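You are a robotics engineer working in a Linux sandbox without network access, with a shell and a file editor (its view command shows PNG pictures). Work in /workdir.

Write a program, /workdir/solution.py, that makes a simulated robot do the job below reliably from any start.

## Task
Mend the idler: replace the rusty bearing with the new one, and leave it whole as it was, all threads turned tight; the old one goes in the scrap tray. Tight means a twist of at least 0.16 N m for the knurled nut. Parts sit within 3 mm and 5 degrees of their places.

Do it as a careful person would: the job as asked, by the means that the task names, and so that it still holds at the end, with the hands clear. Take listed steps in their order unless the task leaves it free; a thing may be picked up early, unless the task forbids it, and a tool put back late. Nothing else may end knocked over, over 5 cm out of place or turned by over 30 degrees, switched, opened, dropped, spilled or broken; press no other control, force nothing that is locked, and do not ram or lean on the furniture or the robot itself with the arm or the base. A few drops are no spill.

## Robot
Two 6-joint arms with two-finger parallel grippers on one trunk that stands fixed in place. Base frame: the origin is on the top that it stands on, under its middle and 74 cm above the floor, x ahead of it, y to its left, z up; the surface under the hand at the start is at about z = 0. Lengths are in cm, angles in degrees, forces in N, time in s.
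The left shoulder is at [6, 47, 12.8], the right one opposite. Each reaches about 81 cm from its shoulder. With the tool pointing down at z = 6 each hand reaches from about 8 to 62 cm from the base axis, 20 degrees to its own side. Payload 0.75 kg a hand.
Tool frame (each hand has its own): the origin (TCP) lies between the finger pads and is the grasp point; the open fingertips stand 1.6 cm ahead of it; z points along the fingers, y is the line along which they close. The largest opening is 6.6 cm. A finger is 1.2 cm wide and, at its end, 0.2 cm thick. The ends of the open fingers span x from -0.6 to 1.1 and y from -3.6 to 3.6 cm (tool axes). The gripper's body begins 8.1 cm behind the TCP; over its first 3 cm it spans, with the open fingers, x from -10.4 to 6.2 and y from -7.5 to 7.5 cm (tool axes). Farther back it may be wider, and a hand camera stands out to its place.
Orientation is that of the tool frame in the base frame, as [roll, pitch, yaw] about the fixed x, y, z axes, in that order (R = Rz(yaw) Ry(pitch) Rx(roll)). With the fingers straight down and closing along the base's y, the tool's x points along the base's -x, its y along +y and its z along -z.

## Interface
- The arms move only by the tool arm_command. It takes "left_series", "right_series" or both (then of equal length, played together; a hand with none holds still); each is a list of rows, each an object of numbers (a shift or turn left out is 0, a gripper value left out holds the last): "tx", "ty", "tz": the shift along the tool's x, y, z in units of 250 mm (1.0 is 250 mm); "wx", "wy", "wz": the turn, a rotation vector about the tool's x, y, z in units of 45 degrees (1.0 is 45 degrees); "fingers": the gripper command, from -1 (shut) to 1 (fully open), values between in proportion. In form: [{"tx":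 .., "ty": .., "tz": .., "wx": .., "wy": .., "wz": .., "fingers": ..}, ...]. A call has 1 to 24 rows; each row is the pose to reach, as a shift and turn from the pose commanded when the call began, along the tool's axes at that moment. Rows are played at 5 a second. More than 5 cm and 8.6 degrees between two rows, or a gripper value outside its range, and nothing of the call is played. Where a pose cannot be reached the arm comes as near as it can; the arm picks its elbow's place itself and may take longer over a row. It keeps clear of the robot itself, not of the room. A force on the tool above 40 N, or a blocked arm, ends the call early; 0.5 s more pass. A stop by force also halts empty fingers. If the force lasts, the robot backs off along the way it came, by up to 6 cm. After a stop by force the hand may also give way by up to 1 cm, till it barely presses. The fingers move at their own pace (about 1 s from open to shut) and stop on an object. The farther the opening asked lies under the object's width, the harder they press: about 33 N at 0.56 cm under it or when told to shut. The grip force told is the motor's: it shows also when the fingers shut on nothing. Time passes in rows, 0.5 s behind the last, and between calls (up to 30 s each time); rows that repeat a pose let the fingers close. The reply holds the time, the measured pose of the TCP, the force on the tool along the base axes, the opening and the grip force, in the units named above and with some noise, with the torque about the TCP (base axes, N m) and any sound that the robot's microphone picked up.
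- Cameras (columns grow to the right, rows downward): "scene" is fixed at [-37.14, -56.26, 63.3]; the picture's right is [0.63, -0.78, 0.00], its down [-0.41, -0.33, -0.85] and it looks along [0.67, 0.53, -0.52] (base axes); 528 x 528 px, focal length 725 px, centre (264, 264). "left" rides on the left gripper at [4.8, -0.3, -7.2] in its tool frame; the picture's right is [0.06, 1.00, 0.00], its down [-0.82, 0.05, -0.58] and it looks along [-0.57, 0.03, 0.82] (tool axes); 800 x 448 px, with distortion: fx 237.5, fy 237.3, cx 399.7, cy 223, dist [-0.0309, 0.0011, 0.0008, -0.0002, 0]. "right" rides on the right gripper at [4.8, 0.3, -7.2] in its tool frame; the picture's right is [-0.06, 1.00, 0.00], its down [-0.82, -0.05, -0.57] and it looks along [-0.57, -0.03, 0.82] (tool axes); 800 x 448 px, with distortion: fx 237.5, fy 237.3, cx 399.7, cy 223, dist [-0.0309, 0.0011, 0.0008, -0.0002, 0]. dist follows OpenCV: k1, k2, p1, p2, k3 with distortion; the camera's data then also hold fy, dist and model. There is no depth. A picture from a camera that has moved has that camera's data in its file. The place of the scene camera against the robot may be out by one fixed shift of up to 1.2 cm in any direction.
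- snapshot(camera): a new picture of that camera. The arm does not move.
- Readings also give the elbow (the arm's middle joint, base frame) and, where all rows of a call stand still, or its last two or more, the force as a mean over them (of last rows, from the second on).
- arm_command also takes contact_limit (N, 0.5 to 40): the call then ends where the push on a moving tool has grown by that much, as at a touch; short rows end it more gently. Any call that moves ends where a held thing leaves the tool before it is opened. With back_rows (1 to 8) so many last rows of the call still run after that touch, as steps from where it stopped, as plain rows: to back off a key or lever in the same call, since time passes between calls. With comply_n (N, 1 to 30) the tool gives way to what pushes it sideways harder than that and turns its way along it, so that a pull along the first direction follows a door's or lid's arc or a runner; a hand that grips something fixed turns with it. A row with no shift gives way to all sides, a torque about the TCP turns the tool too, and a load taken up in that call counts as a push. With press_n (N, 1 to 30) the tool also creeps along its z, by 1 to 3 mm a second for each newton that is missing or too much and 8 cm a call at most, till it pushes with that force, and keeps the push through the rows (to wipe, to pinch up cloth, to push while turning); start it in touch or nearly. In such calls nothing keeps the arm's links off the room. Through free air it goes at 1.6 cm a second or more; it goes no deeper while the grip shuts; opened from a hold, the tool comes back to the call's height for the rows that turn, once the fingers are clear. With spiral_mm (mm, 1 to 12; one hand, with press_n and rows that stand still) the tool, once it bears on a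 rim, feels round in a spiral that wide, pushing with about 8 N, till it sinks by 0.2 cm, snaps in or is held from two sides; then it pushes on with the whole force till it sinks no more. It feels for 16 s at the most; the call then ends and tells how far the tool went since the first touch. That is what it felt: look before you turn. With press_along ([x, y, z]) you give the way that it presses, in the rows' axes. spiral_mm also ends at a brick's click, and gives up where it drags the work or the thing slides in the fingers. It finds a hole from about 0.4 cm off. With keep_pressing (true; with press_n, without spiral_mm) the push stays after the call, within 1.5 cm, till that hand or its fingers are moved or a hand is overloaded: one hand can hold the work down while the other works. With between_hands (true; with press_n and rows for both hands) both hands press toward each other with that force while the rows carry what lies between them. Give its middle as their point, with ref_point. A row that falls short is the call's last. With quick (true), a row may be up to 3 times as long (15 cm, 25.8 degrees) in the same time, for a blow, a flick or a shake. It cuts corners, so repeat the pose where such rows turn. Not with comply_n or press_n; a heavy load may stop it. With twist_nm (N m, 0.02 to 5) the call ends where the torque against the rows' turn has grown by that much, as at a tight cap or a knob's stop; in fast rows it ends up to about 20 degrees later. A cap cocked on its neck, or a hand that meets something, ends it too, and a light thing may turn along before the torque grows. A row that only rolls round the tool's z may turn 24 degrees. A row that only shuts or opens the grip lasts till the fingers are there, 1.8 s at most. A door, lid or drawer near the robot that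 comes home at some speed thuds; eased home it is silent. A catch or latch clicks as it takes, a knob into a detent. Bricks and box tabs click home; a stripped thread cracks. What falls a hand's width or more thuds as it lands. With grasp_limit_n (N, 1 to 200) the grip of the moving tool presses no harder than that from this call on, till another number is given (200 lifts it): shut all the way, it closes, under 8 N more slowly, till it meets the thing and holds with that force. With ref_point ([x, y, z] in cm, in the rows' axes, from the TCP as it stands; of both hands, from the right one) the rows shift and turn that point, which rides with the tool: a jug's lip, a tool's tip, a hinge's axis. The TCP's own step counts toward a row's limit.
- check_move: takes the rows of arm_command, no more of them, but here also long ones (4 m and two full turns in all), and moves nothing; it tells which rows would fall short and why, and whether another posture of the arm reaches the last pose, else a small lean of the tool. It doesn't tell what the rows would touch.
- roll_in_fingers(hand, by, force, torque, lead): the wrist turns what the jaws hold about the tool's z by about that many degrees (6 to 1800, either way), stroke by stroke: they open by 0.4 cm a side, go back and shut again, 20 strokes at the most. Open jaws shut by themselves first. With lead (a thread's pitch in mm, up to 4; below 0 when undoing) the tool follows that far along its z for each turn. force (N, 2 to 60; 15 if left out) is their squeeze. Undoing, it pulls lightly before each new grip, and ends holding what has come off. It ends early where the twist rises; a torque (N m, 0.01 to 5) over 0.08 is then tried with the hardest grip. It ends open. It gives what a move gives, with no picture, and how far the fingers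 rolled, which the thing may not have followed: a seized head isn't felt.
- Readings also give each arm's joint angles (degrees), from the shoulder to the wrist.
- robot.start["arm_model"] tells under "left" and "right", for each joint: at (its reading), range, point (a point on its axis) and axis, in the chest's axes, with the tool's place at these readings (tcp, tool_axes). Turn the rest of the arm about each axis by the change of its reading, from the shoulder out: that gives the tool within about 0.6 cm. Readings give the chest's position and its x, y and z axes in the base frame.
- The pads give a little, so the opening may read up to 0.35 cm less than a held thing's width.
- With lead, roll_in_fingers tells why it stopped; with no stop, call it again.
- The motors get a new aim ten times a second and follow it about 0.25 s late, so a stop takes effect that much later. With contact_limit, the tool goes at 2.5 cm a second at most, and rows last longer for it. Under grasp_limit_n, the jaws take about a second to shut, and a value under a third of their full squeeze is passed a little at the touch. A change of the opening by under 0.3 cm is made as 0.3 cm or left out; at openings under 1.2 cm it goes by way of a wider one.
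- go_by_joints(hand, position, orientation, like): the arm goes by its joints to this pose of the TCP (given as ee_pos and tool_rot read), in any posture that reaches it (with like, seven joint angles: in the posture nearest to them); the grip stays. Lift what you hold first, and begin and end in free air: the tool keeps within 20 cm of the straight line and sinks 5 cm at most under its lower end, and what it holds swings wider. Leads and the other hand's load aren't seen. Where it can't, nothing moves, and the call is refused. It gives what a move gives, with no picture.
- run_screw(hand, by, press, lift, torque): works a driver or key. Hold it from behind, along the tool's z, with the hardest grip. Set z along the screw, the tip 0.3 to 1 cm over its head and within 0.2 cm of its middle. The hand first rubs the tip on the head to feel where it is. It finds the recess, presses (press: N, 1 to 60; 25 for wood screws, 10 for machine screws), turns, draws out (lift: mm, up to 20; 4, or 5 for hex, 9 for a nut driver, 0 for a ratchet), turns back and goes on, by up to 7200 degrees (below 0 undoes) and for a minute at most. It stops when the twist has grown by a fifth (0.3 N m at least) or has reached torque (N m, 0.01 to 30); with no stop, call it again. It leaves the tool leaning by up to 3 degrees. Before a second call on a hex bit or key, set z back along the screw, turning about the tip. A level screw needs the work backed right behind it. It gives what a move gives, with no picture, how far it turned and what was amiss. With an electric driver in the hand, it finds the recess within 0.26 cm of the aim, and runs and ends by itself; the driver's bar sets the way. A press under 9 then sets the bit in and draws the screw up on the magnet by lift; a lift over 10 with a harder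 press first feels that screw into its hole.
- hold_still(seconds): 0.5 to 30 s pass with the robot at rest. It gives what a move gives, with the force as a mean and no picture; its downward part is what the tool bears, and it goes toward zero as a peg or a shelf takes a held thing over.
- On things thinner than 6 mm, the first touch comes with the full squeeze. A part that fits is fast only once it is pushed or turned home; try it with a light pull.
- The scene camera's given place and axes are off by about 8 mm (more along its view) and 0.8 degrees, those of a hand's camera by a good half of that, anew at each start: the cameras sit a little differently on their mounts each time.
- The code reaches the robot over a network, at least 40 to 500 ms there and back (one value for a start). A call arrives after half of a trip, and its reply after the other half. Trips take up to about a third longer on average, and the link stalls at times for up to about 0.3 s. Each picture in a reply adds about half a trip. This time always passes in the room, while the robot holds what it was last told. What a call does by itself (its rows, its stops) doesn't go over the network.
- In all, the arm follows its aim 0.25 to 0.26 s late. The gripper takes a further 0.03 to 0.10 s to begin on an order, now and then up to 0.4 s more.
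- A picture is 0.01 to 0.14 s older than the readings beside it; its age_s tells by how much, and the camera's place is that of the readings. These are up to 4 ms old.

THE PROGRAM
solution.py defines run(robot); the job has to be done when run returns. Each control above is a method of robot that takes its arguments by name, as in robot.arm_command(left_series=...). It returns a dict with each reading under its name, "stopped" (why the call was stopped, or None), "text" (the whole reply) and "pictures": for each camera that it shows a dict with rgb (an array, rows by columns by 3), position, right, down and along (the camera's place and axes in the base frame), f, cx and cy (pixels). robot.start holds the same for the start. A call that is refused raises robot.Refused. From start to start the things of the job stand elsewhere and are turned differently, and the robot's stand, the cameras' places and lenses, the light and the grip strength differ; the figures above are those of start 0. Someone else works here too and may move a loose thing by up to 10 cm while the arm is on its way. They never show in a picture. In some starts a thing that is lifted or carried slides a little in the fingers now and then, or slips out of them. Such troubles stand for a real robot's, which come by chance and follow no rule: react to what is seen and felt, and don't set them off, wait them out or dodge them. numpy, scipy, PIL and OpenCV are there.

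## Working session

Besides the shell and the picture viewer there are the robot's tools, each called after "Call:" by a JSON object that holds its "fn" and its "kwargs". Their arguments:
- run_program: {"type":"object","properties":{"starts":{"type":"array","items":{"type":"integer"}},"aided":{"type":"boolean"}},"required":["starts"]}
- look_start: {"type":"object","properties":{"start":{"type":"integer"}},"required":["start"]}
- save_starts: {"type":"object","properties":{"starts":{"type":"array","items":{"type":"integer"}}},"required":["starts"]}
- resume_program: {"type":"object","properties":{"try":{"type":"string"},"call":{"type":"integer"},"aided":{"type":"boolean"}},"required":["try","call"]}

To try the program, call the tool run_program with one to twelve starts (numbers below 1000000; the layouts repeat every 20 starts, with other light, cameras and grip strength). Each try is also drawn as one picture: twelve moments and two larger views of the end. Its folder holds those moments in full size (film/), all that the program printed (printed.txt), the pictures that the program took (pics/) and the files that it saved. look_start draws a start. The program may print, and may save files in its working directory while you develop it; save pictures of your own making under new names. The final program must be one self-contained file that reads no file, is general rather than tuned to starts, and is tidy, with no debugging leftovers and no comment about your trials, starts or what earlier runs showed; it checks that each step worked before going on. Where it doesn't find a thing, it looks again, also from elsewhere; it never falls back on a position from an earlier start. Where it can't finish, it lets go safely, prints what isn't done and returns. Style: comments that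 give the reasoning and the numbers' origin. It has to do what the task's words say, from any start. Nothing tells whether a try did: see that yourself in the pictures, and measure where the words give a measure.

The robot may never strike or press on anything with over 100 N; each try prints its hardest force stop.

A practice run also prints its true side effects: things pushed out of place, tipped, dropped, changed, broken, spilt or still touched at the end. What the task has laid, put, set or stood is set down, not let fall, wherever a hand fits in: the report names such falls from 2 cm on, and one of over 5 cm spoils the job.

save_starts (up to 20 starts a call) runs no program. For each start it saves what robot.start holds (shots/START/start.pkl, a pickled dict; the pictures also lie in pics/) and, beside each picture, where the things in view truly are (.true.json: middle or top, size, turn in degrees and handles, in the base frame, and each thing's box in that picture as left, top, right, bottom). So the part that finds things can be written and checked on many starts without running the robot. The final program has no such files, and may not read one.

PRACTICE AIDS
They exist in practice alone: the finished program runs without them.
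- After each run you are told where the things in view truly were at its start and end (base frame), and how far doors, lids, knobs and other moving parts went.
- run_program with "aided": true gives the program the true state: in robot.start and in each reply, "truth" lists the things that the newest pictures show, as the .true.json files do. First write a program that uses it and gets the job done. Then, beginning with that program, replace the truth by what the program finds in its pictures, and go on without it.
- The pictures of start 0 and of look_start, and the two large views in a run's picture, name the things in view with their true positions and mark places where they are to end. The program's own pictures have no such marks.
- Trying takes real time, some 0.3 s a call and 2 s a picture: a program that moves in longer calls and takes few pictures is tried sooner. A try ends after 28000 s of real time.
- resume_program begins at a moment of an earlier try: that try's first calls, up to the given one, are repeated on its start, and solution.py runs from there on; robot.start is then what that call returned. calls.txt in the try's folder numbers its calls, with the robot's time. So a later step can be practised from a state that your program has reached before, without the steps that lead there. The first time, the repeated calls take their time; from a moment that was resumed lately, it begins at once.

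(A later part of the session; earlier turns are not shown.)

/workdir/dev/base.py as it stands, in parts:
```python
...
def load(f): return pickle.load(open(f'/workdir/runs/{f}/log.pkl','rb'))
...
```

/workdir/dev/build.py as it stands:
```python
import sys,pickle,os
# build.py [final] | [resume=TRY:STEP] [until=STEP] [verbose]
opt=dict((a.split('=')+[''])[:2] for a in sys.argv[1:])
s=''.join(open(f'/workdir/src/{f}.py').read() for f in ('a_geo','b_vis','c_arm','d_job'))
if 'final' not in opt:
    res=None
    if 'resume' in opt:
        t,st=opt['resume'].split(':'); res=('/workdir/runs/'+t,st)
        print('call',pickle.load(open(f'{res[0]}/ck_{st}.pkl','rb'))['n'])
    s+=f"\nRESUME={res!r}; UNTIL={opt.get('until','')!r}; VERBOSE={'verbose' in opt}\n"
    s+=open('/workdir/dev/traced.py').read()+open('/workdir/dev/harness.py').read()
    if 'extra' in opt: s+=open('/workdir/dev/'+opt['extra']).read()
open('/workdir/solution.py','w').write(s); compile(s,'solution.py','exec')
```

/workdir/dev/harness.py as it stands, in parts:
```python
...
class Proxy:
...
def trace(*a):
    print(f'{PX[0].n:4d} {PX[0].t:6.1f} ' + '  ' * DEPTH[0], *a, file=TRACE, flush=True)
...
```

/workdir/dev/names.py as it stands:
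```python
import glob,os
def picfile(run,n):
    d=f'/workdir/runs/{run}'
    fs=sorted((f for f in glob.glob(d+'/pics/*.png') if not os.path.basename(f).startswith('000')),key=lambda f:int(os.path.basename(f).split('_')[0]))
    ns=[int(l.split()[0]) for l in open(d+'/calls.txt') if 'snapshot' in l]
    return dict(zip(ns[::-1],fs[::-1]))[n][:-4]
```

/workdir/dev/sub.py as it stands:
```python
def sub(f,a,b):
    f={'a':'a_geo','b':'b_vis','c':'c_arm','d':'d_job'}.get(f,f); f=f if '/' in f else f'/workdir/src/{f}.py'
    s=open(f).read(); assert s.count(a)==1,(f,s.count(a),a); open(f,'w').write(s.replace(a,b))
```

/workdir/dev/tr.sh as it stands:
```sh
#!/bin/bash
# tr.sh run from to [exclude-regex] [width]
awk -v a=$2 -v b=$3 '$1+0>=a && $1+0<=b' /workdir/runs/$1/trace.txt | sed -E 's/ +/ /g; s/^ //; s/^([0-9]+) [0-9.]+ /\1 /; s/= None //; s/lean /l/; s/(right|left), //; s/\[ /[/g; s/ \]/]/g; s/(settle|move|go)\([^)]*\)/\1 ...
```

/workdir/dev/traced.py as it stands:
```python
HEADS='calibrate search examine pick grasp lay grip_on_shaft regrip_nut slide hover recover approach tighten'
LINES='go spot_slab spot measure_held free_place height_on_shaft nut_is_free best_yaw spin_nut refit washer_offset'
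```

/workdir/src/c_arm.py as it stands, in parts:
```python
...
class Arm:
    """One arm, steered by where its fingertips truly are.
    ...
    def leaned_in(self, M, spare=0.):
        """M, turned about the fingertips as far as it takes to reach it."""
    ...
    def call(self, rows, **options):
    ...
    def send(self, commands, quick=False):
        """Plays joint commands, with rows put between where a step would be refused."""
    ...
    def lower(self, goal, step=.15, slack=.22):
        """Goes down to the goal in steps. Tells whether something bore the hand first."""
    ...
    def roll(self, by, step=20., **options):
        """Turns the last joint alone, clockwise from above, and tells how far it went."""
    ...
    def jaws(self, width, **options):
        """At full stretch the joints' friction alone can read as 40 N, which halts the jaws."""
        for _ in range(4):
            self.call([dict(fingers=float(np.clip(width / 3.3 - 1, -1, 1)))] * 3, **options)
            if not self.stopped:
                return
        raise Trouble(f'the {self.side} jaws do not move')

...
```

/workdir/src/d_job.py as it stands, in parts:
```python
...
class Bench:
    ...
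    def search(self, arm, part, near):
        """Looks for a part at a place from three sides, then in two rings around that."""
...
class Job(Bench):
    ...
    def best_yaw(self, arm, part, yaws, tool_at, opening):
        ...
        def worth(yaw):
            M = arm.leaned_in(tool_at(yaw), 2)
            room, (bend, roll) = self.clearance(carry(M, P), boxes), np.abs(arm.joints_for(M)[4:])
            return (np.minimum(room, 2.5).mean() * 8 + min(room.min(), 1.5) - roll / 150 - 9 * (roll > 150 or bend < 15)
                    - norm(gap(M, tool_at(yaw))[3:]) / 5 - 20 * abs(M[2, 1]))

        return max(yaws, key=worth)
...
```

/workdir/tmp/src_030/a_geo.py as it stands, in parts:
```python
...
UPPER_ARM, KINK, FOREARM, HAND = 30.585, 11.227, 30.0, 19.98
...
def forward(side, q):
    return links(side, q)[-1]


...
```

```bash
cd /workdir && ls runs/031_start125; grep -E "TRUE (idler|new|step|pull|wash|bush|brass|spac)" runs/031_start125/trace.txt | awk '$1>250' | tail -50 | sed -E 's/ +/ /g'; python3 - <<'E'
exec(open('/workdir/dev/base.py').read())
for r in ('031_start125','031_start126'):
    L=load(r)['pics']
    for l in (L[8],L[-1]):
        print(r,l['n']); 
        for t in l['truth']: print('  ',{k:v for k,v in t.items() if k not in('box','boxes')})
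E
```

```text
calls.txt
ck_newon.pkl
ck_nutoff.pkl
ck_nuton.pkl
ck_rest.pkl
ck_scrap.pkl
ck_stackoff.pkl
ck_stackon.pkl
ck_survey.pkl
film
film.png
log.pkl
pics
printed.txt
solution.py
trace.txt
 311 571.1 TRUE new bearing [38.4, 35.1, 3.6] 0 0
 315 580.0 TRUE new bearing [41.2, 4.9, 12.2] 0 0
 317 581.7 TRUE new bearing [41.2, 4.6, 11.8] 1 0
 319 583.4 TRUE new bearing [41.0, 4.6, 11.8] 1 0
 321 586.3 TRUE new bearing [41.0, 4.5, 10.4] 0 0
 325 590.6 TRUE new bearing [41.1, 4.6, 10.5] 1 0
 330 599.0 TRUE new bearing [41.1, 4.6, 9.9] 5 0
 332 604.0 TRUE new bearing [41.0, 4.6, 9.7] 5 0
 334 609.1 TRUE new bearing [41.0, 4.6, 9.5] 5 0
 336 614.3 TRUE new bearing [41.0, 4.6, 9.3] 4 0
 338 619.3 TRUE new bearing [41.0, 4.7, 8.8] 3 0
 340 624.4 TRUE new bearing [41.0, 4.7, 8.4] 3 0
 342 629.4 TRUE new bearing [41.0, 4.6, 8.1] 3 0
 344 634.5 TRUE new bearing [41.0, 4.7, 7.8] 3 0
 346 639.6 TRUE new bearing [41.0, 4.7, 7.2] 3 0
 348 644.9 TRUE new bearing [41.0, 4.6, 6.2] 3 0
 350 650.0 TRUE new bearing [41.0, 4.6, 5.1] 2 0
 352 655.0 TRUE new bearing [41.0, 4.6, 3.4] 2 0
 354 660.1 TRUE new bearing [41.0, 4.6, 3.4] 0 0
 386 712.4 TRUE step pulley [25.9, 18.0, 4.6] 0 0
 390 720.2 TRUE step pulley [41.1, 4.9, 14.7] 0 0
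 392 722.7 TRUE step pulley [41.2, 4.6, 14.3] 0 0
 395 725.7 TRUE step pulley [41.1, 4.6, 13.9] 0 0
 397 728.4 TRUE step pulley [41.3, 4.6, 12.5] 0 0
 404 736.6 TRUE step pulley [41.0, 4.7, 12.9] 0 0
 413 746.7 TRUE step pulley [41.1, 4.6, 11.4] 2 0
 415 749.0 TRUE step pulley [41.1, 4.6, 11.2] 2 0
 417 751.2 TRUE step pulley [41.1, 4.6, 10.7] 2 0
 419 753.5 TRUE step pulley [41.1, 4.6, 10.2] 2 0
 421 755.8 TRUE step pulley [41.1, 4.6, 9.2] 2 0
 423 758.0 TRUE step pulley [41.0, 4.6, 8.5] 2 0
 425 760.3 TRUE step pulley [41.0, 4.6, 8.1] 1 0
 427 762.5 TRUE step pulley [41.0, 4.6, 7.9] 1 0
 429 764.8 TRUE step pulley [41.0, 4.6, 7.3] 1 0
 431 767.2 TRUE step pulley [41.0, 4.6, 6.4] 1 0
 433 769.5 TRUE step pulley [41.0, 4.6, 6.4] 0 0
 480 848.4 TRUE new bearing [41.1, 4.6, 3.4] 0 0
 480 848.4 TRUE step pulley [41.1, 4.6, 6.4] 0 0
 513 918.7 TRUE idler bracket [41.0, 4.7, 5.5] 0 -55.0
 513 918.7 TRUE new bearing [41.0, 4.6, 3.4] 0 0
 513 918.7 TRUE step pulley [41.1, 4.7, 6.4] 0 0
 547 982.6 TRUE step pulley [41.0, 4.7, 6.4] 0 0
031_start125 23
   {'name': 'idler bracket', 'centre': [41.0, 4.7, 5.5], 'size': [16.0, 10.4, 10.9], 'yaw': -57.0, 'tilt': 0, 'foot_top_z': [0.0, 10.9]}
   {'name': 'new bearing', 'centre': [38.3, 35.3, 1.5], 'size': [3.0, 2.9, 1.1], 'yaw': -165.0, 'tilt': 0, 'foot_top_z': [0.9, 2.0]}
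   {'name': 'step pulley', 'centre': [41.0, 4.7, 6.4], 'size': [8.8, 8.4, 5.0], 'yaw': -57.0, 'tilt': 0, 'foot_top_z': [3.9, 8.9]}
   {'name': 'flanged bush', 'centre': [41.0, 4.7, 8.4], 'size': [2.6, 2.5, 2.6], 'yaw': -57.0, 'tilt': 0, 'foot_top_z': [7.1, 9.7]}
   {'name': 'end washer', 'centre': [41.0, 4.7, 9.9], 'size': [3.2, 3.0, 0.3], 'yaw': -57.0, 'tilt': 0, 'foot_top_z': [9.8, 10.1]}
   {'name': 'knurled nut', 'centre': [41.0, 4.7, 10.9], 'size': [2.7, 2.6, 1.5], 'yaw': -57.0, 'tilt': 0, 'foot_top_z': [10.1, 11.6]}
   {'name': 'scrap', 'top': [42.2, -27.1, 0.4], 'size': [11.4, 8.4], 'yaw': -122.0}
   {'name': 'pulley leaflet', 'centre': [62.3, 1.2, 13.3], 'size': [42.0, 19.3, 26.5], 'yaw': -87.0, 'tilt': 0, 'foot_top_z': [0.0, 26.5]}
   {'name': 'scrap tray', 'centre': [42.2, -27.1, 1.3], 'size': [12.0, 9.0, 2.6], 'yaw': -122.0, 'tilt': 0, 'foot_top_z': [0.0, 2.6]}
   {'name': 'spares board', 'centre': [38.6, 37.6, 0.8], 'size': [14.0, 10.0, 1.5], 'yaw': -123.0, 'tilt': 0, 'foot_top_z': [0.0, 1.5]}
031_start125 558
   {'name': 'idler bracket', 'centre': [41.0, 4.7, 5.5], 'size': [16.0, 10.4, 10.9], 'yaw': -55.0, 'tilt': 0, 'foot_top_z': [0.0, 10.9]}
   {'name': 'new bearing', 'centre': [41.0, 4.6, 3.4], 'size': [3.0, 2.9, 1.1], 'yaw': -155.0, 'tilt': 0, 'foot_top_z': [2.8, 3.9]}
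   {'name': 'step pulley', 'centre': [41.0, 4.7, 6.4], 'size': [8.8, 8.4, 5.0], 'yaw': -50.0, 'tilt': 0, 'foot_top_z': [3.9, 8.9]}
   {'name': 'flanged bush', 'centre': [41.0, 4.7, 8.4], 'size': [2.6, 2.5, 2.6], 'yaw': -50.0, 'tilt': 0, 'foot_top_z': [7.1, 9.7]}
   {'name': 'end washer', 'centre': [41.1, 4.7, 9.9], 'size': [3.2, 3.0, 0.3], 'yaw': -50.0, 'tilt': 0, 'foot_top_z': [9.8, 10.1]}
   {'name': 'knurled nut', 'centre': [41.0, 4.7, 10.9], 'size': [2.7, 2.6, 1.5], 'yaw': -107.0, 'tilt': 0, 'foot_top_z': [10.1, 11.6]}
   {'name': 'rusty bearing', 'centre': [42.2, -27.2, 1.0], 'size': [3.0, 2.9, 1.1], 'yaw': -170.0, 'tilt': 0, 'foot_top_z': [0.4, 1.5]}
   {'name': 'scrap', 'top': [42.2, -27.1, 0.4], 'size': [11.4, 8.4], 'yaw': -122.0}
   {'name': 'pulley leaflet', 'centre': [62.3, 1.2, 13.3], 'size': [42.0, 19.3, 26.5], 'yaw': -87.0, 'tilt': 0, 'foot_top_z': [0.0, 26.5]}
   {'name': 'scrap tray', 'centre': [42.2, -27.1, 1.3], 'size': [12.0, 9.0, 2.6], 'yaw': -122.0, 'tilt': 0, 'foot_top_z': [0.0, 2.6]}
   {'name': 'spares board', 'centre': [38.6, 37.6, 0.8], 'size': [14.0, 10.0, 1.5], 'yaw': -123.0, 'tilt': 0, 'foot_top_z': [0.0, 1.5]}
031_start126 22
   {'name': 'idler bracket', 'centre': [23.3, 1.7, 5.5], 'size': [16.0, 10.4, 10.9], 'yaw': -159.0, 'tilt': 0, 'foot_top_z': [0.0, 10.9]}
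   {'name': 'new bearing', 'centre': [34.4, 37.9, 1.5], 'size': [3.0, 2.9, 1.1], 'yaw': -13.0, 'tilt': 0, 'foot_top_z': [0.9, 2.0]}
   {'name': 'step pulley', 'centre': [23.3, 1.7, 6.4], 'size': [8.8, 8.4, 5.0], 'yaw': -159.0, 'tilt': 0, 'foot_top_z': [3.9, 8.9]}
   {'name': 'flanged bush', 'centre': [23.3, 1.7, 8.4], 'size': [2.6, 2.5, 2.6], 'yaw': -159.0, 'tilt': 0, 'foot_top_z': [7.1, 9.7]}
   {'name': 'end washer', 'centre': [23.3, 1.7, 9.9], 'size': [3.2, 3.0, 0.3], 'yaw': -159.0, 'tilt': 0, 'foot_top_z': [9.8, 10.1]}
   {'name': 'knurled nut', 'centre': [23.3, 1.7, 10.9], 'size': [2.7, 2.6, 1.5], 'yaw': -159.0, 'tilt': 0, 'foot_top_z': [10.1, 11.6]}
   {'name': 'scrap', 'top': [29.8, -23.5, 0.4], 'size': [11.4, 8.4], 'yaw': -92.0}
   {'name': 'pulley leaflet', 'centre': [49.3, -1.4, 13.3], 'size': [42.0, 19.3, 26.5], 'yaw': -89.0, 'tilt': 0, 'foot_top_z': [0.0, 26.5]}
   {'name': 'scrap tray', 'centre': [29.8, -23.5, 1.3], 'size': [12.0, 9.0, 2.6], 'yaw': -92.0, 'tilt': 0, 'foot_top_z': [0.0, 2.6]}
   {'name': 'spares board', 'centre': [30.0, 36.5, 0.8], 'size': [14.0, 10.0, 1.5], 'yaw': -91.0, 'tilt': 0, 'foot_top_z': [0.0, 1.5]}
031_start126 507
   {'name': 'idler bracket', 'centre': [23.3, 1.8, 5.5], 'size': [16.0, 10.4, 10.9], 'yaw': -159.0, 'tilt': 0, 'foot_top_z': [0.0, 10.9]}
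   {'name': 'new bearing', 'centre': [23.3, 1.8, 3.4], 'size': [3.0, 2.9, 1.1], 'yaw': -66.0, 'tilt': 0, 'foot_top_z': [2.8, 3.9]}
   {'name': 'step pulley', 'centre': [23.3, 1.8, 6.4], 'size': [8.8, 8.4, 5.0], 'yaw': -159.0, 'tilt': 0, 'foot_top_z': [3.9, 8.9]}
   {'name': 'flanged bush', 'centre': [23.3, 1.8, 8.4], 'size': [2.6, 2.5, 2.6], 'yaw': -159.0, 'tilt': 0, 'foot_top_z': [7.1, 9.7]}
   {'name': 'end washer', 'centre': [23.3, 1.8, 9.9], 'size': [3.2, 3.0, 0.3], 'yaw': -159.0, 'tilt': 0, 'foot_top_z': [9.8, 10.1]}
   {'name': 'knurled nut', 'centre': [23.3, 1.8, 10.9], 'size': [2.7, 2.6, 1.5], 'yaw': 18.0, 'tilt': 0, 'foot_top_z': [10.1, 11.6]}
   {'name': 'rusty bearing', 'centre': [30.1, -23.4, 1.0], 'size': [3.0, 2.9, 1.1], 'yaw': 98.0, 'tilt': 0, 'foot_top_z': [0.4, 1.5]}
   {'name': 'scrap', 'top': [29.8, -23.5, 0.4], 'size': [11.4, 8.4], 'yaw': -92.0}
   {'name': 'pulley leaflet', 'centre': [49.3, -1.4, 13.3], 'size': [42.0, 19.3, 26.5], 'yaw': -89.0, 'tilt': 0, 'foot_top_z': [0.0, 26.5]}
   {'name': 'scrap tray', 'centre': [29.8, -23.5, 1.3], 'size': [12.0, 9.0, 2.6], 'yaw': -92.0, 'tilt': 0, 'foot_top_z': [0.0, 2.6]}
   {'name': 'spares board', 'centre': [30.0, 36.5, 0.8], 'size': [14.0, 10.0, 1.5], 'yaw': -91.0, 'tilt': 0, 'foot_top_z': [0.0, 1.5]}
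```

```bash
cd /workdir && cat > dev/t45.py <<'E'
import re,glob,sys
for f in sorted(glob.glob('/workdir/runs/0[23]*/trace.txt')):
    if f.split('/')[-2]<(sys.argv[1] if len(sys.argv)>1 else '027'): continue
    T=open(f).read()
    if '===== nuton' not in T or '===== rest' not in T: continue
    by=[float(x) for x in re.findall(r'TRUE idler bracket \[.*\] \d+ (\S+)',T)]
    if not by: continue
    S=T.split('===== nuton')[1]
    ys=[(float(z),float(y)) for z,y in re.findall(r'TRUE knurled nut \[.*, (\S+)\] \d+ (\S+)',S)]
    k=max(i for i,(z,y) in enumerate(ys) if z>11.8)
    ys=ys[k:]
    tot=0
    for (z0,a),(z1,b) in zip(ys,ys[1:]):
        d=(a-b)%360
        if d>350: d-=360
        tot+=d
    tw=re.findall(r'roll\(3, 2\) = (\S+).* Mz (\S+)',S)
    print(f.split('/')[-2],'start rel %4.0f'%((ys[0][1]-by[-1])%360),'end rel %4.0f'%((ys[-1][1]-by[-1])%360),'total',tot,'z',[z for z,_ in ys[:3]],' '.join(a+'/'+b for a,b in tw))
E
python3 dev/t45.py 028
```

```text
028_start0 start rel  151 end rel  150 total 2161.0 z [12.0, 11.5, 11.4] 1.85/0.20 3.01/0.24 3.12/0.31 2.80/0.24 3.10/0.32 2.62/0.31
028_start1 start rel  179 end rel  178 total 2161.0 z [12.2, 11.5, 11.4] 2.12/0.28 2.94/0.31 2.83/0.32 3.17/0.37 2.12/0.51
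028_start19 start rel  170 end rel  170 total 2160.0 z [12.1, 11.5, 11.4] 1.57/0.34 2.99/0.32
028_start2 start rel  254 end rel  256 total 2158.0 z [11.9, 11.5, 11.4] 1.62/0.27 3.28/0.22 3.18/0.11 3.26/0.10 2.49/0.24 2.76/0.35 2.94/0.32
028_start5 start rel  172 end rel  169 total 2163.0 z [12.0, 11.5, 11.4] 1.69/0.33 3.06/0.37 2.48/0.53
029_start102 start rel  165 end rel  153 total 2172.0 z [12.1, 11.5, 11.4] 1.95/0.20 2.87/0.23 3.18/0.25 2.63/0.27 3.07/0.32 2.85/0.33
029_start103 start rel  182 end rel  181 total 2161.0 z [11.9, 11.5, 11.4] 2.08/0.35 2.61/0.38 3.20/0.34 1.81/0.60
029_start104 start rel  152 end rel  154 total 2158.0 z [12.0, 11.5, 11.4] 1.65/0.29 2.77/0.37
029_start106 start rel   87 end rel   91 total 2156.0 z [12.0, 11.5, 11.4] 2.02/0.15 3.48/0.08 2.62/0.21 2.80/0.26 2.86/0.29 2.65/0.33
029_start108 start rel  161 end rel  167 total 2154.0 z [12.2, 11.5, 11.4] 1.52/0.36
029_start109 start rel  144 end rel  149 total 2155.0 z [12.1, 11.5, 11.4] 1.42/0.38
029_start111 start rel  176 end rel  180 total 2156.0 z [12.1, 11.5, 11.4] 1.52/0.36
029_start113 start rel  158 end rel  163 total 2155.0 z [12.1, 11.5, 11.4] 1.09/0.36
029_start115 start rel  172 end rel  171 total 2161.0 z [12.7, 11.8, 11.5] 1.66/0.37 3.13/0.38 1.74/0.56
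030_start100 start rel  185 end rel  183 total 2162.0 z [12.1, 11.5, 11.4] 1.69/0.32 3.05/0.32 2.52/0.45
030_start101 start rel  153 end rel  152 total 2161.0 z [11.9, 11.5, 11.4] 1.76/0.34 3.44/0.31 2.28/0.51
030_start107 start rel  177 end rel  177 total 2160.0 z [12.2, 11.5, 11.4] 1.50/0.30
030_start112 start rel  174 end rel  178 total 2156.0 z [12.1, 11.5, 11.4] 1.68/0.27 2.71/0.33
030_start116 start rel  166 end rel  148 total 2178.0 z [11.9, 11.5, 11.4] 2.03/0.14 3.28/0.14 2.52/0.29 2.90/0.33 3.11/0.37 2.23/0.50
030_start117 start rel  163 end rel  162 total 2161.0 z [12.1, 11.5, 11.4] 1.72/0.33 2.92/0.32 2.39/0.49
030_start118 start rel  165 end rel  169 total 2156.0 z [12.0, 11.5, 11.4] 1.71/0.36 2.82/0.33
030_start119 start rel  174 end rel  170 total 2164.0 z [12.1, 11.5, 11.4] 1.66/0.29 2.90/0.29 3.00/0.34
030_start123 start rel  324 end rel  317 total 2167.0 z [12.0, 11.5, 11.4] 2.31/0.18 2.65/0.16 3.28/0.13 2.36/0.31 2.57/0.33
031_start110 start rel  167 end rel  166 total 2161.0 z [12.1, 11.5, 11.4] 1.79/0.35 2.83/0.36 2.98/0.29 2.49/0.52
031_start114 start rel  161 end rel  161 total 2160.0 z [12.1, 11.5, 11.4] 1.69/0.21 2.97/0.21 3.12/0.17 3.63/0.09 2.48/0.11 2.80/0.28 2.80/0.35
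031_start118 start rel  165 end rel  168 total 2157.0 z [12.0, 11.5, 11.4] 1.55/0.37
031_start122 start rel  170 end rel  165 total 2165.0 z [12.1, 11.5, 11.4] 2.11/0.28 2.70/0.31 2.86/0.36 2.99/0.37 2.87/0.40
031_start123 start rel  150 end rel  155 total 2155.0 z [12.1, 11.5, 11.4] 1.29/0.37
031_start125 start rel  166 end rel  308 total 2378.0 z [12.3, 11.6, 11.5] 1.99/0.20 3.08/0.28 2.41/0.33
031_start126 start rel  177 end rel  177 total 2160.0 z [12.1, 11.5, 11.4] 1.99/0.37 2.82/0.32 3.02/0.34 2.53/0.50
031_start128 start rel  171 end rel  174 total 2157.0 z [12.0, 11.5, 11.4] 1.33/0.35
031_start129 start rel  144 end rel  146 total 2158.0 z [12.1, 11.5, 11.4] 1.43/0.26 2.95/0.24 3.15/0.31
031_start131 start rel  173 end rel  172 total 2161.0 z [12.0, 11.5, 11.4] 1.69/0.38 2.92/0.36 2.74/0.40
031_start135 start rel  167 end rel  172 total 2155.0 z [12.1, 11.5, 11.4] 1.55/0.36
```

```bash
cd /workdir && cat > dev/t46.py <<'E'
import re,glob,sys
import numpy as np
R={}
for f in sorted(glob.glob('/workdir/runs/0[23]*/trace.txt')):
    if f.split('/')[-2]<(sys.argv[1] if len(sys.argv)>1 else '027'): continue
    step='';last=None
    for l in open(f):
        if '=====' in l: step=l.split()[-1]
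        m=re.search(r'part \[\s*(\S+)\s+(\S+)\s+(\S+)\s*\]',l)
        if 'nut_is_free' in l and m:
            R.setdefault((step,'True' in l),[]).append((last,float(m[3]),f.split('/')[-2]))
        if m and 'roll(' in l: last=float(m[3])
        if m and 'lower(' in l and step=='nuton' and float(m[3])>9: R.setdefault(('lower','= True' in l),[]).append((0,float(m[3]),f.split('/')[-2]))
for k,v in R.items():
    print(k,len(v)); v.sort(key=lambda x:x[1])
    print('  ',' '.join(f'{a:.2f}>{b:.2f}' for a,b,_ in v)); print('  ',v[0][2],v[-1][2],v[-2][2] if len(v)>1 else '')
E
python3 dev/t46.py 027
```

```text
('nutoff', False) 55
   10.60>10.62 10.65>10.65 10.66>10.66 10.68>10.66 10.66>10.67 10.68>10.68 10.71>10.68 10.68>10.68 10.69>10.68 10.71>10.69 10.70>10.69 10.70>10.70 10.71>10.71 10.70>10.72 10.72>10.72 10.73>10.72 10.72>10.72 10.72>10.73 10.73>10.73 10.74>10.73 10.73>10.73 10.73>10.73 10.73>10.73 10.73>10.74 10.74>10.74 10.77>10.75 10.77>10.76 10.75>10.76 10.77>10.77 10.76>10.77 10.76>10.77 10.77>10.77 10.71>10.78 10.79>10.78 10.76>10.78 10.76>10.78 10.78>10.78 10.76>10.78 10.79>10.79 10.75>10.80 10.80>10.80 10.77>10.80 10.76>10.80 10.72>10.81 10.80>10.82 10.86>10.83 10.83>10.83 10.82>10.84 10.90>10.85 10.86>10.86 10.82>10.88 10.76>10.90 10.79>10.91 10.91>10.94 10.74>11.02
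   028_start5 028_start1 027_start5
('nutoff', True) 45
   10.76>11.27 10.79>11.31 10.83>11.34 10.85>11.35 10.85>11.36 10.84>11.37 10.80>11.41 10.88>11.42 10.90>11.44 10.80>11.46 10.80>11.46 10.83>11.47 10.89>11.48 10.84>11.48 10.85>11.48 10.84>11.49 10.79>11.50 10.93>11.50 10.87>11.52 10.82>11.52 10.85>11.55 10.82>11.56 10.92>11.57 10.84>11.57 10.82>11.59 10.82>11.59 10.85>11.60 10.87>11.60 10.71>11.62 10.80>11.62 10.81>11.62 10.85>11.62 10.80>11.63 10.85>11.64 10.82>11.65 10.91>11.68 10.91>11.69 10.85>11.69 10.86>11.70 10.66>11.71 10.86>11.75 11.10>11.83 10.89>11.85 10.84>11.89 10.96>11.94
   028_start2 030_start101 031_start129
('lower', True) 42
   0.00>10.66 0.00>10.76 0.00>10.77 0.00>10.78 0.00>10.78 0.00>10.79 0.00>10.79 0.00>10.79 0.00>10.79 0.00>10.80 0.00>10.80 0.00>10.80 0.00>10.81 0.00>10.81 0.00>10.81 0.00>10.81 0.00>10.81 0.00>10.81 0.00>10.81 0.00>10.81 0.00>10.82 0.00>10.82 0.00>10.82 0.00>10.82 0.00>10.82 0.00>10.82 0.00>10.83 0.00>10.83 0.00>10.84 0.00>10.84 0.00>10.84 0.00>10.84 0.00>10.85 0.00>10.86 0.00>10.86 0.00>10.87 0.00>10.87 0.00>10.92 0.00>11.07 0.00>11.28 0.00>11.34 0.00>11.49
   029_start108 031_start105 031_start125
('nuton', False) 40
   10.43>10.43 10.56>10.56 10.61>10.60 10.62>10.60 10.61>10.61 10.62>10.63 10.65>10.64 10.79>10.64 10.64>10.65 10.66>10.65 10.65>10.65 10.66>10.65 10.67>10.66 10.66>10.66 10.67>10.66 10.67>10.66 10.66>10.66 10.67>10.67 10.67>10.67 10.67>10.67 10.67>10.67 10.69>10.67 10.69>10.69 10.71>10.70 10.69>10.70 10.70>10.70 10.70>10.70 10.71>10.71 10.71>10.71 10.72>10.72 10.72>10.72 10.73>10.74 10.74>10.74 10.74>10.74 10.75>10.74 10.77>10.76 10.75>10.77 10.78>10.78 10.79>10.82 11.17>11.56
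   029_start108 031_start105 030_start118
('nuton', True) 2
   11.11>11.68 11.94>12.72
   027_start7 031_start105 027_start7
```

```bash
cd /workdir && cp -r src tmp/src_031 && python3 - <<'E'
exec(open('/workdir/dev/sub.py').read())
sub('d','''            M = arm.leaned_in(tool_at(yaw), 2)
            room, (bend''','''            try:
                M = arm.leaned_in(tool_at(yaw), 2)
            except Trouble:
                return -np.inf
            room, (bend''')
E
python3 dev/build.py resume=031_start105:nuton verbose
```

```text
call 411
```

Call:
{"fn": "resume_program", "kwargs": {"try": "031_start105", "call": 411, "aided": true}}

```text
start 105: the program ran to its end; ended at 1416 s after 357 calls; force stops 0; side effects: none; picture: runs/032_start105/film.png
truly, at the start (base frame, cm): idler bracket middle [41.0, 4.7, 5.5], turned -57.0 degrees; new bearing middle [38.3, 35.3, 1.5], turned -165.0 degrees; step pulley middle [41.0, 4.7, 6.4], turned -57.0 degrees; flanged bush middle [41.0, 4.7, 8.4], turned -57.0 degrees; end washer middle [41.0, 4.7, 9.9], turned -57.0 degrees; knurled nut middle [41.0, 4.7, 10.9], turned -57.0 degrees; scrap top [42.2, -27.1, 0.4], turned -122.0 degrees; scrap tray middle [42.2, -27.1, 1.3], turned -122.0 degrees; spares board middle [38.6, 37.6, 0.8], turned -123.0 degrees; pulley leaflet middle [62.3, 1.2, 13.3], turned -87.0 degrees
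truly, at the end (base frame, cm): idler bracket middle [40.6, 4.7, 5.5], turned -60.0 degrees; step pulley middle [40.5, 4.7, 6.4], turned -32.0 degrees; flanged bush middle [40.6, 4.7, 8.4], turned -32.0 degrees; end washer middle [40.5, -3.5, 1.8], turned 32.0 degrees; knurled nut middle [40.6, 4.7, 10.9], turned 70.0 degrees; rusty bearing middle [42.2, -27.2, 1.0], turned -174.0 degrees; scrap top [42.2, -27.1, 0.4], turned -122.0 degrees; spares board middle [38.6, 37.6, 0.8], turned -123.0 degrees; scrap tray middle [42.2, -27.1, 1.3], turned -122.0 degrees
nuton@411 [505: the jaws missed the nut] [527: the left arm cannot reach [51.  3.  1.]] [527: the left arm cannot reach [51.  3.  1.]] [527: the left arm cannot reach [51.  3.  1.]] [527: the left arm cannot reach [51.  3.  1.]] [527: the left arm cannot reach [51.  3.  1.]] rest@766 DONE 768 1415.8 left wall 1415 cpu 7
```

```bash
cd /workdir && dev/tr.sh 032_start105 432 640 | grep -v " \. tip" | grep -vE "sighted True|refit|^[0-9]+ (move|go|settle)" | cut -c1-170 | head -150
```

```text
432 TRUE knurled nut [40.6, 4.9, 12.6] 1 111.0
432 < approach = pic tip [-0.08 -0.38 12.38] l0.4 q5 -163 open 2.46 Mz -0.08 part [-0.21 -0.04 11.87]/0.3 
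432 measure_held(pic) = True tip [-0.08 -0.38 12.38] l0.4 q5 -163 open 2.46 Mz -0.08 part [-0.22 -0.02 11.76]/0.6 held [-0.38 0. 0.61]/0.6
434 TRUE knurled nut [40.9, 4.9, 12.2] 1 112.0
434 measure_held(pic) = True tip [0.14 -0.31 11.94] l0.5 q5 -163 open 2.46 Mz -0.05 part [0.01 0.03 11.34]/0.4 held [-0.37 0. 0.6]/0.9
434 < hover tip [0.14 -0.31 11.94] l0.5 q5 -163 open 2.46 Mz -0.05 part [0.01 0.03 11.34]/0.4 
436 lower([42. 4.21 10.69]/0.9, 0.10, 0.15) = True tip [0.13 -0.33 11.92] l0.7 q5 -163 open 2.46 Mz 0.02 part [-0. 0.02 11.32]/0.4 
437 roll(332, 15, twist_nm=0.12) = 328.95 tip [0.34 -0.35 11.73] l0.8 q5 166 open 2.46 Mz 0.01 part [0.05 -0.12 11.14]/0.6 
440 nut_is_free() = True tip [0.58 -0.7 12.81] l0.9 q5 166 open 2.46 Mz -0.01 part [0.3 -0.47 12.2]/1.8 
442 roll(-332) = -331.42 tip [0.51 -0.83 13.25] l1.9 q5 -166 open 2.46 Mz -0.06 part [0.38 -0.51 12.64]/2.8 
444 TRUE knurled nut [40.7, 5.0, 11.9] 1 112.0
444 measure_held(pic) = True tip [0.02 -0.26 11.7] l1.3 q5 -163 open 2.46 Mz 0.00 part [-0.13 0.11 11.08]/0.5 held [-0.38 0. 0.62]/0.8
446 TRUE knurled nut [40.9, 4.8, 12.1] 1 112.0
446 measure_held(pic) = True tip [0.19 -0.41 11.86] l0.7 q5 -163 open 2.46 Mz 0.00 part [0.06 -0.07 11.27]/0.4 held [-0.36 0. 0.59]/1.0
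456 TRUE knurled nut [40.9, 4.7, 12.0] 1 111.0
456 measure_held(pic) = True tip [0.1 -0.43 11.77] l1.1 q5 -163 open 2.46 Mz -0.03 part [-0.01 -0.16 11.13]/0.4 held [-0.28 0. 0.64]/0.8
466 TRUE knurled nut [40.8, 4.9, 12.6] 0 111.0
466 measure_held(pic) = True tip [0.09 -0.25 12.37] l1.2 q5 -163 open 2.46 Mz 0.04 part [-0.02 0.02 11.74]/0.5 held [-0.28 0. 0.64]/0.7
466 < hover tip [0.09 -0.25 12.37] l1.2 q5 -163 open 2.46 Mz 0.04 part [-0.02 0.02 11.74]/0.5 
468 lower([41.96 4.29 10.74]/0.7, 0.10, 0.15) = True tip [-0.03 -0.22 12.35] l0.3 q5 -163 open 2.46 Mz -0.06 part [-0.13 0.05 11.72]/0.4 
469 roll(332, 15, twist_nm=0.12) = 328.90 tip [0.25 -0.22 11.98] l0.8 q5 166 open 2.46 Mz 0.08 part [0.03 -0.03 11.35]/0.6 
472 nut_is_free() = True tip [0.35 -0.36 12.62] l0.2 q5 166 open 2.46 Mz -0.02 part [0.13 -0.19 11.98]/0.8 
474 roll(-332) = -331.60 tip [0.28 -0.44 13.47] l1.0 q5 -166 open 2.46 Mz -0.08 part [0.18 -0.19 12.82]/1.7 
476 TRUE knurled nut [40.9, 4.8, 11.9] 1 110.0
476 measure_held(pic) = True tip [0.14 -0.35 11.73] l0.3 q5 -163 open 2.46 Mz 0.06 part [0.05 -0.12 11.14]/0.9 held [-0.24 0. 0.59]/1.2
483 TRUE knurled nut [40.8, 4.9, 12.1] 1 111.0
483 measure_held(pic) = True tip [0.07 -0.22 11.84] l0.7 q5 -163 open 2.46 Mz 0.00 part [-0.03 0.05 11.21]/0.1 held [-0.27 0. 0.63]/0.7
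483 < hover tip [0.07 -0.22 11.84] l0.7 q5 -163 open 2.46 Mz 0.00 part [-0.03 0.05 11.21]/0.1 
487 lower([41.95 4.32 10.72]/0.7, 0.10, 0.15) = True tip [0.04 -0.31 11.69] l0.3 q5 -163 open 2.46 Mz -0.02 part [-0.06 -0.06 11.07]/0.5 
488 roll(332, 15, twist_nm=0.12) = 329.17 tip [0.49 -0.16 12.38] l0.6 q5 166 open 2.46 Mz 0.02 part [0.28 0. 11.76]/1.2 
494 nut_is_free() = False tip [0.71 -0.23 12.39] l1.2 q5 166 open 2.46 Mz 0.01 part [0.5 -0.07 11.76]/1.9 
498 roll(-331.64) = -331.57 tip [0.16 -0.42 11.08] l0.8 q5 -166 open 3.96 Mz -0.01 
499 TRUE knurled nut [50.0, 3.8, 0.8] 180 90.0
499 height_on_shaft(nut, 0.05) tip [0.13 -0.41 11.03] l0.8 q5 -166 open 3.96 Mz -0.01 
500 roll(89.93) = 89.49 tip [-0.41 -0.18 10.98] l0.9 q5 -76 open 3.96 Mz 0.08 
501 height_on_shaft(nut, 0.40) tip [-0.35 -0.13 11.04] l0.9 q5 -76 open 3.96 Mz 0.08 
502 roll(-89.55) = -89.09 tip [0.14 -0.31 11.03] l0.9 q5 -166 open 3.96 Mz -0.05 
503 height_on_shaft(nut, 0.10) tip [0.11 -0.33 11.03] l1.0 q5 -166 open 3.96 Mz -0.05 
505 grip(nut, [41.82 4.54 10.75]/0.0, 18) = False tip [0.3 -0.33 11.75] l0.7 q5 -166 open 0.00 Mz 0.01 
505 TROUBLE the jaws missed the nut
512 height_on_shaft(nut, 0.20) tip [-2.38 3.31 15.04] l3.9 q5 -3 open 4.71 Mz 0.01 
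514 spot() 
516 spot() 
518 spot() = [50.99 3.43 1.59]/0.8 
518 < search = [50.99 3.43 1.59]/0.8 tip [1.07 3.38 12.] l6.1 q5 52 open 4.71 Mz 0.00 
520 < recover tip [1.07 3.38 12.] l6.1 q5 52 open 4.71 Mz 0.00 
523 spot() = [50.97 3.36 1.67]/0.4 
523 < search = [50.97 3.36 1.67]/0.4 tip [3.67 4.84 16.64] l12.3 q5 -3 open 5.02 Mz -0.01 
527 < examine = [51.03 3.42 1.69]/0.1 tip [7.04 2.89 9.21] l16.3 q5 17 open 5.02 Mz -0.03 
527 TROUBLE the left arm cannot reach [51. 3. 1.]
527 TROUBLE the left arm cannot reach [51. 3. 1.]
527 TROUBLE the left arm cannot reach [51. 3. 1.]
527 TROUBLE the left arm cannot reach [51. 3. 1.]
527 TROUBLE the left arm cannot reach [51. 3. 1.]
544 TRUE new bearing [40.7, 4.9, 3.4] 0 0
544 TRUE step pulley [40.8, 4.8, 6.4] 0 0
544 TRUE flanged bush [40.8, 4.8, 8.4] 0 0
544 TRUE end washer [40.7, 4.8, 9.9] 0 0
555 TRUE idler bracket [40.6, 4.8, 5.5] 0 -59.0
555 TRUE new bearing [40.6, 4.8, 3.4] 0 0
555 TRUE step pulley [40.6, 4.8, 6.4] 0 0
555 TRUE flanged bush [40.6, 4.8, 8.4] 0 0
555 TRUE end washer [40.6, 4.8, 9.9] 0 0
556 grip(nut, [51.11 3.46 1.72]/0.3, 200) = True tip [9.3 -1.02 0.68] l35.2 q5 -124 open 2.57 Mz -0.44 part [9.32 -1.05 1.72]/0.6 
558 TRUE idler bracket [40.6, 4.7, 5.5] 0 -59.0
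558 TRUE new bearing [40.5, 4.7, 3.4] 0 0
558 TRUE step pulley [40.6, 4.7, 6.4] 0 0
558 TRUE flanged bush [40.6, 4.7, 8.4] 0 0
558 TRUE end washer [40.6, 4.7, 10.1] 12 0
558 TRUE knurled nut [49.3, 3.5, 2.1] 179 88.0
558 measure_held(left) = True tip [8.6 -1.4 1.94] l34.2 q5 -125 open 2.57 Mz -0.44 part [8.6 -1.44 2.98]/1.3 held [0.61 0.01 -0.84]/35.5
558 < grasp = True tip [8.6 -1.4 1.94] l34.2 q5 -125 open 2.57 Mz -0.44 part [8.6 -1.44 2.98]/1.3 
558 free_place(12, [1]) = [24. 21. 0.]/0.0 
563 TRUE end washer [40.5, -3.6, 1.8] 0 0
563 TRUE knurled nut [22.6, 21.2, 3.9] 98 -179.0
563 measure_held(left) = True tip [-17.91 16.19 4.13] l47.3 q5 128 open 2.57 Mz 0.26 part [-17.5 17.04 4.2]/83.5 held [0.58 0. -0.74]/36.2
570 lower([24. 21. -0.04]/47.0) = True tip [-17.82 16.32 1.59] l47.4 q5 134 open 2.57 Mz 0.03 part [-17.42 17.17 1.66]/83.6 
574 TRUE knurled nut [22.6, 21.5, 1.3] 90 155.0
574 < lay tip [-17.6 16.07 5.41] l47.6 q5 125 open 3.59 Mz 0.24 
589 grip(nut, [24.12 22.09 1.26]/89.8, 200) = True tip [-17.96 17.01 0.8] l34.5 q5 -151 open 2.60 Mz 0.11 part [-17.7 17.58 1.26]/89.8 
591 TRUE knurled nut [22.7, 21.4, 3.5] 90 154.0
591 measure_held(left) = True tip [-17.91 16.83 3.06] l34.1 q5 -149 open 2.60 Mz -0.12 part [-17.64 17.43 3.52]/89.6 held [-0.8 0. -0.01]/56.3
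591 < grasp = True tip [-17.91 16.83 3.06] l34.1 q5 -149 open 2.60 Mz -0.12 part [-17.64 17.43 3.52]/89.6 
591 free_place(12, [1]) = [24. 21. 0.]/0.0 
594 TRUE knurled nut [22.5, 20.9, 3.3] 21 -96.0
594 measure_held(left) = True tip [-17.99 16.63 3.04] l35.4 q5 31 open 2.60 Mz 0.12 part [-18.27 16.03 2.59]/21.0 held [-0.8 0. -0.01]/56.3
602 lower([24. 21. -0.76]/35.0) = True tip [-17.79 16.42 0.73] l35.0 q5 29 open 2.60 Mz 0.02 part [-18.07 15.81 0.28]/21.3 
606 TRUE knurled nut [22.5, 20.2, 0.8] 0 -97.0
606 < lay tip [-17.74 16.03 4.47] l34.3 q5 31 open 3.59 Mz -0.16 
606 < pick tip [-17.74 16.03 4.47] l34.3 q5 31 open 3.59 Mz -0.16 
609 spot() = [23.55 20.04 0.17]/0.8 
609 < search = [23.55 20.04 0.17]/0.8 tip [-18.92 17.18 15.59] l0.3 q5 -3 open 4.99 Mz 0.02 
614 < examine = [23.74 20.06 -0.01]/0.0 tip [-19.37 15.97 5.65] l10.5 q5 -60 open 4.99 Mz 0.02 
622 grip(nut, [23.75 20.04 -0.01]/0.0, 200) = True tip [-18.22 15.79 0.54] l0.2 q5 -3 open 2.49 Mz 0.05 part [-18.04 15.53 -0.01]/0.1 
624 TRUE knurled nut [22.6, 20.1, 2.9] 0 -97.0
624 measure_held(left) = True tip [-18.16 15.65 2.68] l0.5 q5 -3 open 2.49 Mz -0.05 part [-18. 15.39 2.15]/0.1 held [-0.3 -0.01 0.53]/0.5
624 < grasp = True tip [-18.16 15.65 2.68] l0.5 q5 -3 open 2.49 Mz -0.05 part [-18. 15.39 2.15]/0.1 
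624 < pick tip [-18.16 15.65 2.68] l0.5 q5 -3 open 2.49 Mz -0.05 part [-18. 15.39 2.15]/0.1 
625 TRUE knurled nut [22.6, 20.1, 2.9] 0 -96.0
625 measure_held(left) = True tip [-18.16 15.65 2.68] l0.5 q5 -3 open 2.49 Mz -0.05 part [-18. 15.38 2.15]/0.1 held [-0.3 -0.01 0.53]/0.4
628 TRUE knurled nut [40.7, 5.0, 12.4] 1 71.0
628 < approach = pic tip [0.23 -0.1 12.21] l0.8 q5 -163 open 2.49 Mz -0.04 part [0.14 0.2 11.69]/0.4 
628 measure_held(pic) = True tip [0.23 -0.1 12.21] l0.8 q5 -163 open 2.49 Mz -0.04 part [0.11 0.24 11.62]/0.9 held [-0.36 -0. 0.6]/0.1
630 TRUE knurled nut [40.7, 4.8, 12.4] 0 71.0
630 measure_held(pic) = True tip [0.19 -0.26 12.14] l0.3 q5 -163 open 2.49 Mz 0.04 part [0.07 0.07 11.53]/0.3 held [-0.36 -0. 0.6]/0.1
635 TRUE knurled nut [40.6, 4.7, 12.2] 0 71.0
635 measure_held(pic) = True tip [0.07 -0.32 12.03] l0.2 q5 -163 open 2.49 Mz 0.00 part [-0.04 0.02 11.43]/0.5 held [-0.35 -0.01 0.59]/0.2
635 < hover tip [0.07 -0.32 12.03] l0.2 q5 -163 open 2.49 Mz 0.00 part [-0.04 0.02 11.43]/0.5 
636 lower([41.78 4.08 10.69]/0.2, 0.10, 0.15) = True tip [0.14 -0.45 12.13] l0.1 q5 -163 open 2.49 Mz 0.00 part [0.03 -0.12 11.53]/0.4 
637 roll(332, 15, twist_nm=0.12) = 328.43 tip [0.4 -0.27 11.84] l0.3 q5 165 open 2.49 Mz 0.00 part [0.13 -0.04 11.25]/0.3 
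639 nut_is_free() = True tip [0.48 -0.33 12.46] l0.2 q5 165 open 2.49 Mz -0.01 part [0.2 -0.11 11.87]/0.1 
```

```bash
cd /workdir && cat > dev/t47.py <<'E'
exec(open('/workdir/dev/base.py').read())
L=load(sys.argv[1])
for c in L['calls']:
    if int(sys.argv[2])<=c['n']<=int(sys.argv[3]):
        st=(UPPER_ARM+FOREARM)*np.cos(np.radians(c['qc'][2]-KINK)/2)
        print(c['n'],'q',c['q'][[1,2,4]],'qc-q',(c['qc']-c['q'])[[1,2,4]],'way',c['way'][[1,2,4]],f"z {forward(c['side'],c['q'])[2,3]:.2f} st {st:.2f}")
E
python3 dev/t47.py 032_start105 484 496; python3 dev/t47.py 031_start125 466 476
python3 - <<'E'
exec(open('/workdir/dev/base.py').read())
import glob
R=[]
for f in glob.glob('/workdir/runs/03[01]*/log.pkl'):
    C=pickle.load(open(f,'rb'))['calls']
    for a,b in zip(C,C[1:]):
        if a['side']==b['side'] and np.abs(a['qc']-b['qc'])[:5].max()<1e-6 and not b['part'] and not a['part']:
            R.append(np.r_[b['q'][2]-KINK,(b['q']-a['q'])[:5]])
R=np.array(R)
for lo,hi in (0,26),(26,34),(34,45),(45,60),(60,80),(80,140):
    m=(R[:,0]>lo)&(R[:,0]<hi); print(lo,hi,m.sum(),np.sqrt((R[m,1:]**2).mean(0)))
E
```

```text
484 q [ 46.87  35.81 101.7 ] qc-q [ 0.16 -1.64  0.58] way [ 1.  1. -1.] z 12.87 st 59.38
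485 q [ 46.99  35.79 101.76] qc-q [-0.03 -1.44  0.77] way [ 1. -1.  1.] z 12.77 st 59.36
486 q [ 46.98  35.83 101.73] qc-q [-0.08 -1.16  0.55] way [ 1. -1.  1.] z 12.76 st 59.32
487 q [ 46.39  36.38 101.35] qc-q [-2.2  -1.72  0.67] way [-1. -1.  1.] z 13.03 st 59.32
488 q [ 46.19  35.44 101.69] qc-q [-2.   -0.78  0.33] way [-1. -1.  1.] z 13.70 st 59.32
489 q [ 46.21  35.35 101.77] qc-q [-2.02 -0.68  0.25] way [-1. -1.  1.] z 13.73 st 59.32
490 q [ 46.07  35.52 101.45] qc-q [-1.01 -1.45  0.68] way [ 0.75 -1.    1.  ] z 13.77 st 59.39
491 q [ 46.02  35.31 101.25] qc-q [-1.11 -1.07  0.55] way [ 0.75 -1.    1.  ] z 13.92 st 59.37
492 q [ 46.15  35.08 101.35] qc-q [-1.26 -1.06  0.23] way [ 0.76 -1.    1.  ] z 13.92 st 59.39
493 q [ 46.15  35.08 101.35] qc-q [-1.13 -1.29  0.33] way [ 0.77 -1.    1.  ] z 13.92 st 59.41
494 q [ 45.96  35.87 100.84] qc-q [-1.99 -0.68  0.26] way [-0.61  1.   -1.  ] z 13.69 st 59.26
495 q [ 45.71  36.56 100.18] qc-q [-1.74 -1.37  0.91] way [-0.61  1.   -1.  ] z 13.57 st 59.26
496 q [ 45.66  37.46 100.37] qc-q [ 0.52 -1.32  0.72] way [ 1.  1. -1.] z 13.16 st 59.16
466 q [ 48.1   31.67 103.81] qc-q [ 0.41 -1.64  0.74] way [ 1. -1.  1.] z 13.81 st 59.77
467 q [ 48.05  31.75 103.77] qc-q [ 0.34 -1.31  0.49] way [ 1. -1.  1.] z 13.81 st 59.74
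468 q [ 49.62  29.85 105.19] qc-q [-1.23  0.59 -0.93] way [ 1. -1.  1.] z 13.28 st 59.74
469 q [ 49.62  29.85 105.19] qc-q [-1.23  0.59 -0.93] way [ 1. -1.  1.] z 13.28 st 59.74
470 q [ 50.17  28.84 105.97] qc-q [-1.45 -0.26 -0.38] way [ 0.95 -1.    1.  ] z 13.27 st 59.89
471 q [ 51.13  26.99 107.46] qc-q [-1.8   0.57 -1.08] way [ 0.99 -1.    1.  ] z 13.29 st 59.97
472 q [ 52.92  23.68 109.91] qc-q [-2.62  2.05 -2.03] way [ 1. -1.  1.] z 13.25 st 60.10
473 q [ 54.51  20.64 112.17] qc-q [-2.42  1.78 -1.79] way [ 1. -1.  1.] z 13.25 st 60.30
474 q [ 55.82  18.2  114.  ] qc-q [-4.11  2.55 -2.1 ] way [-1.  1. -1.] z 13.21 st 60.38
475 q [ 55.67  16.91 114.02] qc-q [-3.95  3.84 -2.12] way [-1.  1. -1.] z 13.95 st 60.38
476 q [ 55.54  19.23 111.92] qc-q [-4.33  3.93 -2.12] way [-1.  1. -1.] z 12.91 st 60.26
0 26 44 [0.28 0.33 0.61 0.28 0.46]
26 34 13 [0.36 0.28 0.36 0.32 0.95]
34 45 9 [0.05 0.11 0.12 0.13 0.16]
45 60 117 [0.06 0.11 0.19 0.17 0.2 ]
60 80 328 [0.06 0.13 0.16 0.12 0.19]
80 140 308 [0.08 0.09 0.11 0.14 0.14]
```

```bash
cd /workdir && cat > dev/exp14.py <<'E'

def run(robot):
    P = PX[0] = Proxy(robot); a = Arm(P, 'left')
    f = open('exp.txt', 'w')
    def rep(tag):
        d = a.command - a.q
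        print(tag, 'q', a.q[[1, 2, 4]], 'qc-q', d[:5], file=f)
    q0 = np.array([-40, 40, 33., 0, 107, 0])
    a.send([a.q + (q0 - a.q) * k for k in np.linspace(.1, 1, 12)] + [q0] * 3); rep('arrive')
    for k in range(25):
        a.call([dict(tx=0.)] * 2); rep('still')
    for k in range(12):
        a.roll(160 * (-1) ** k); rep('roll')
    for k in range(20):
        a.send([q0 + [0, -1, 6, 0, -5, 0], q0, q0, q0]); rep('bob')
    for k in range(20):
        a.send([q0 + [0, 0, 4, 0, -4, 0]] * 2); a.send([q0 + [0, 0, 1, 0, -1, 0]] + [q0] * 3); rep('two')
    for k in range(10):
        a.jaws(3 + 2 * (k % 2)); rep('jaws')
E
python3 dev/build.py extra=exp14.py
```

```text
(no output)
```

Call:
{"fn": "run_program", "kwargs": {"starts": [5], "aided": true}}

```text
start 5: the program ran to its end; ended at 148 s after 108 calls; force stops 0; side effects: none; picture: runs/033_start5/film.png
truly, at the start (base frame, cm): idler bracket middle [41.0, 4.7, 5.5], turned -57.0 degrees; new bearing middle [38.3, 35.3, 1.5], turned -165.0 degrees; step pulley middle [41.0, 4.7, 6.4], turned -57.0 degrees; flanged bush middle [41.0, 4.7, 8.4], turned -57.0 degrees; end washer middle [41.0, 4.7, 9.9], turned -57.0 degrees; knurled nut middle [41.0, 4.7, 10.9], turned -57.0 degrees; scrap top [42.2, -27.1, 0.4], turned -122.0 degrees; scrap tray middle [42.2, -27.1, 1.3], turned -122.0 degrees; pulley leaflet middle [62.3, 1.2, 13.3], turned -87.0 degrees; spares board middle [38.6, 37.6, 0.8], turned -123.0 degrees
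truly, at the end (base frame, cm): idler bracket middle [41.0, 4.7, 5.5], turned -57.0 degrees; new bearing middle [38.3, 35.3, 1.5], turned -165.0 degrees; step pulley middle [41.0, 4.7, 6.4], turned -57.0 degrees; flanged bush middle [41.0, 4.7, 8.4], turned -57.0 degrees; end washer middle [41.0, 4.7, 9.9], turned -57.0 degrees; knurled nut middle [41.0, 4.7, 10.9], turned -57.0 degrees; scrap top [42.2, -27.1, 0.4], turned -122.0 degrees; pulley leaflet middle [62.3, 1.2, 13.3], turned -87.0 degrees; scrap tray middle [42.2, -27.1, 1.3], turned -122.0 degrees; spares board middle [38.6, 37.6, 0.8], turned -123.0 degrees
```

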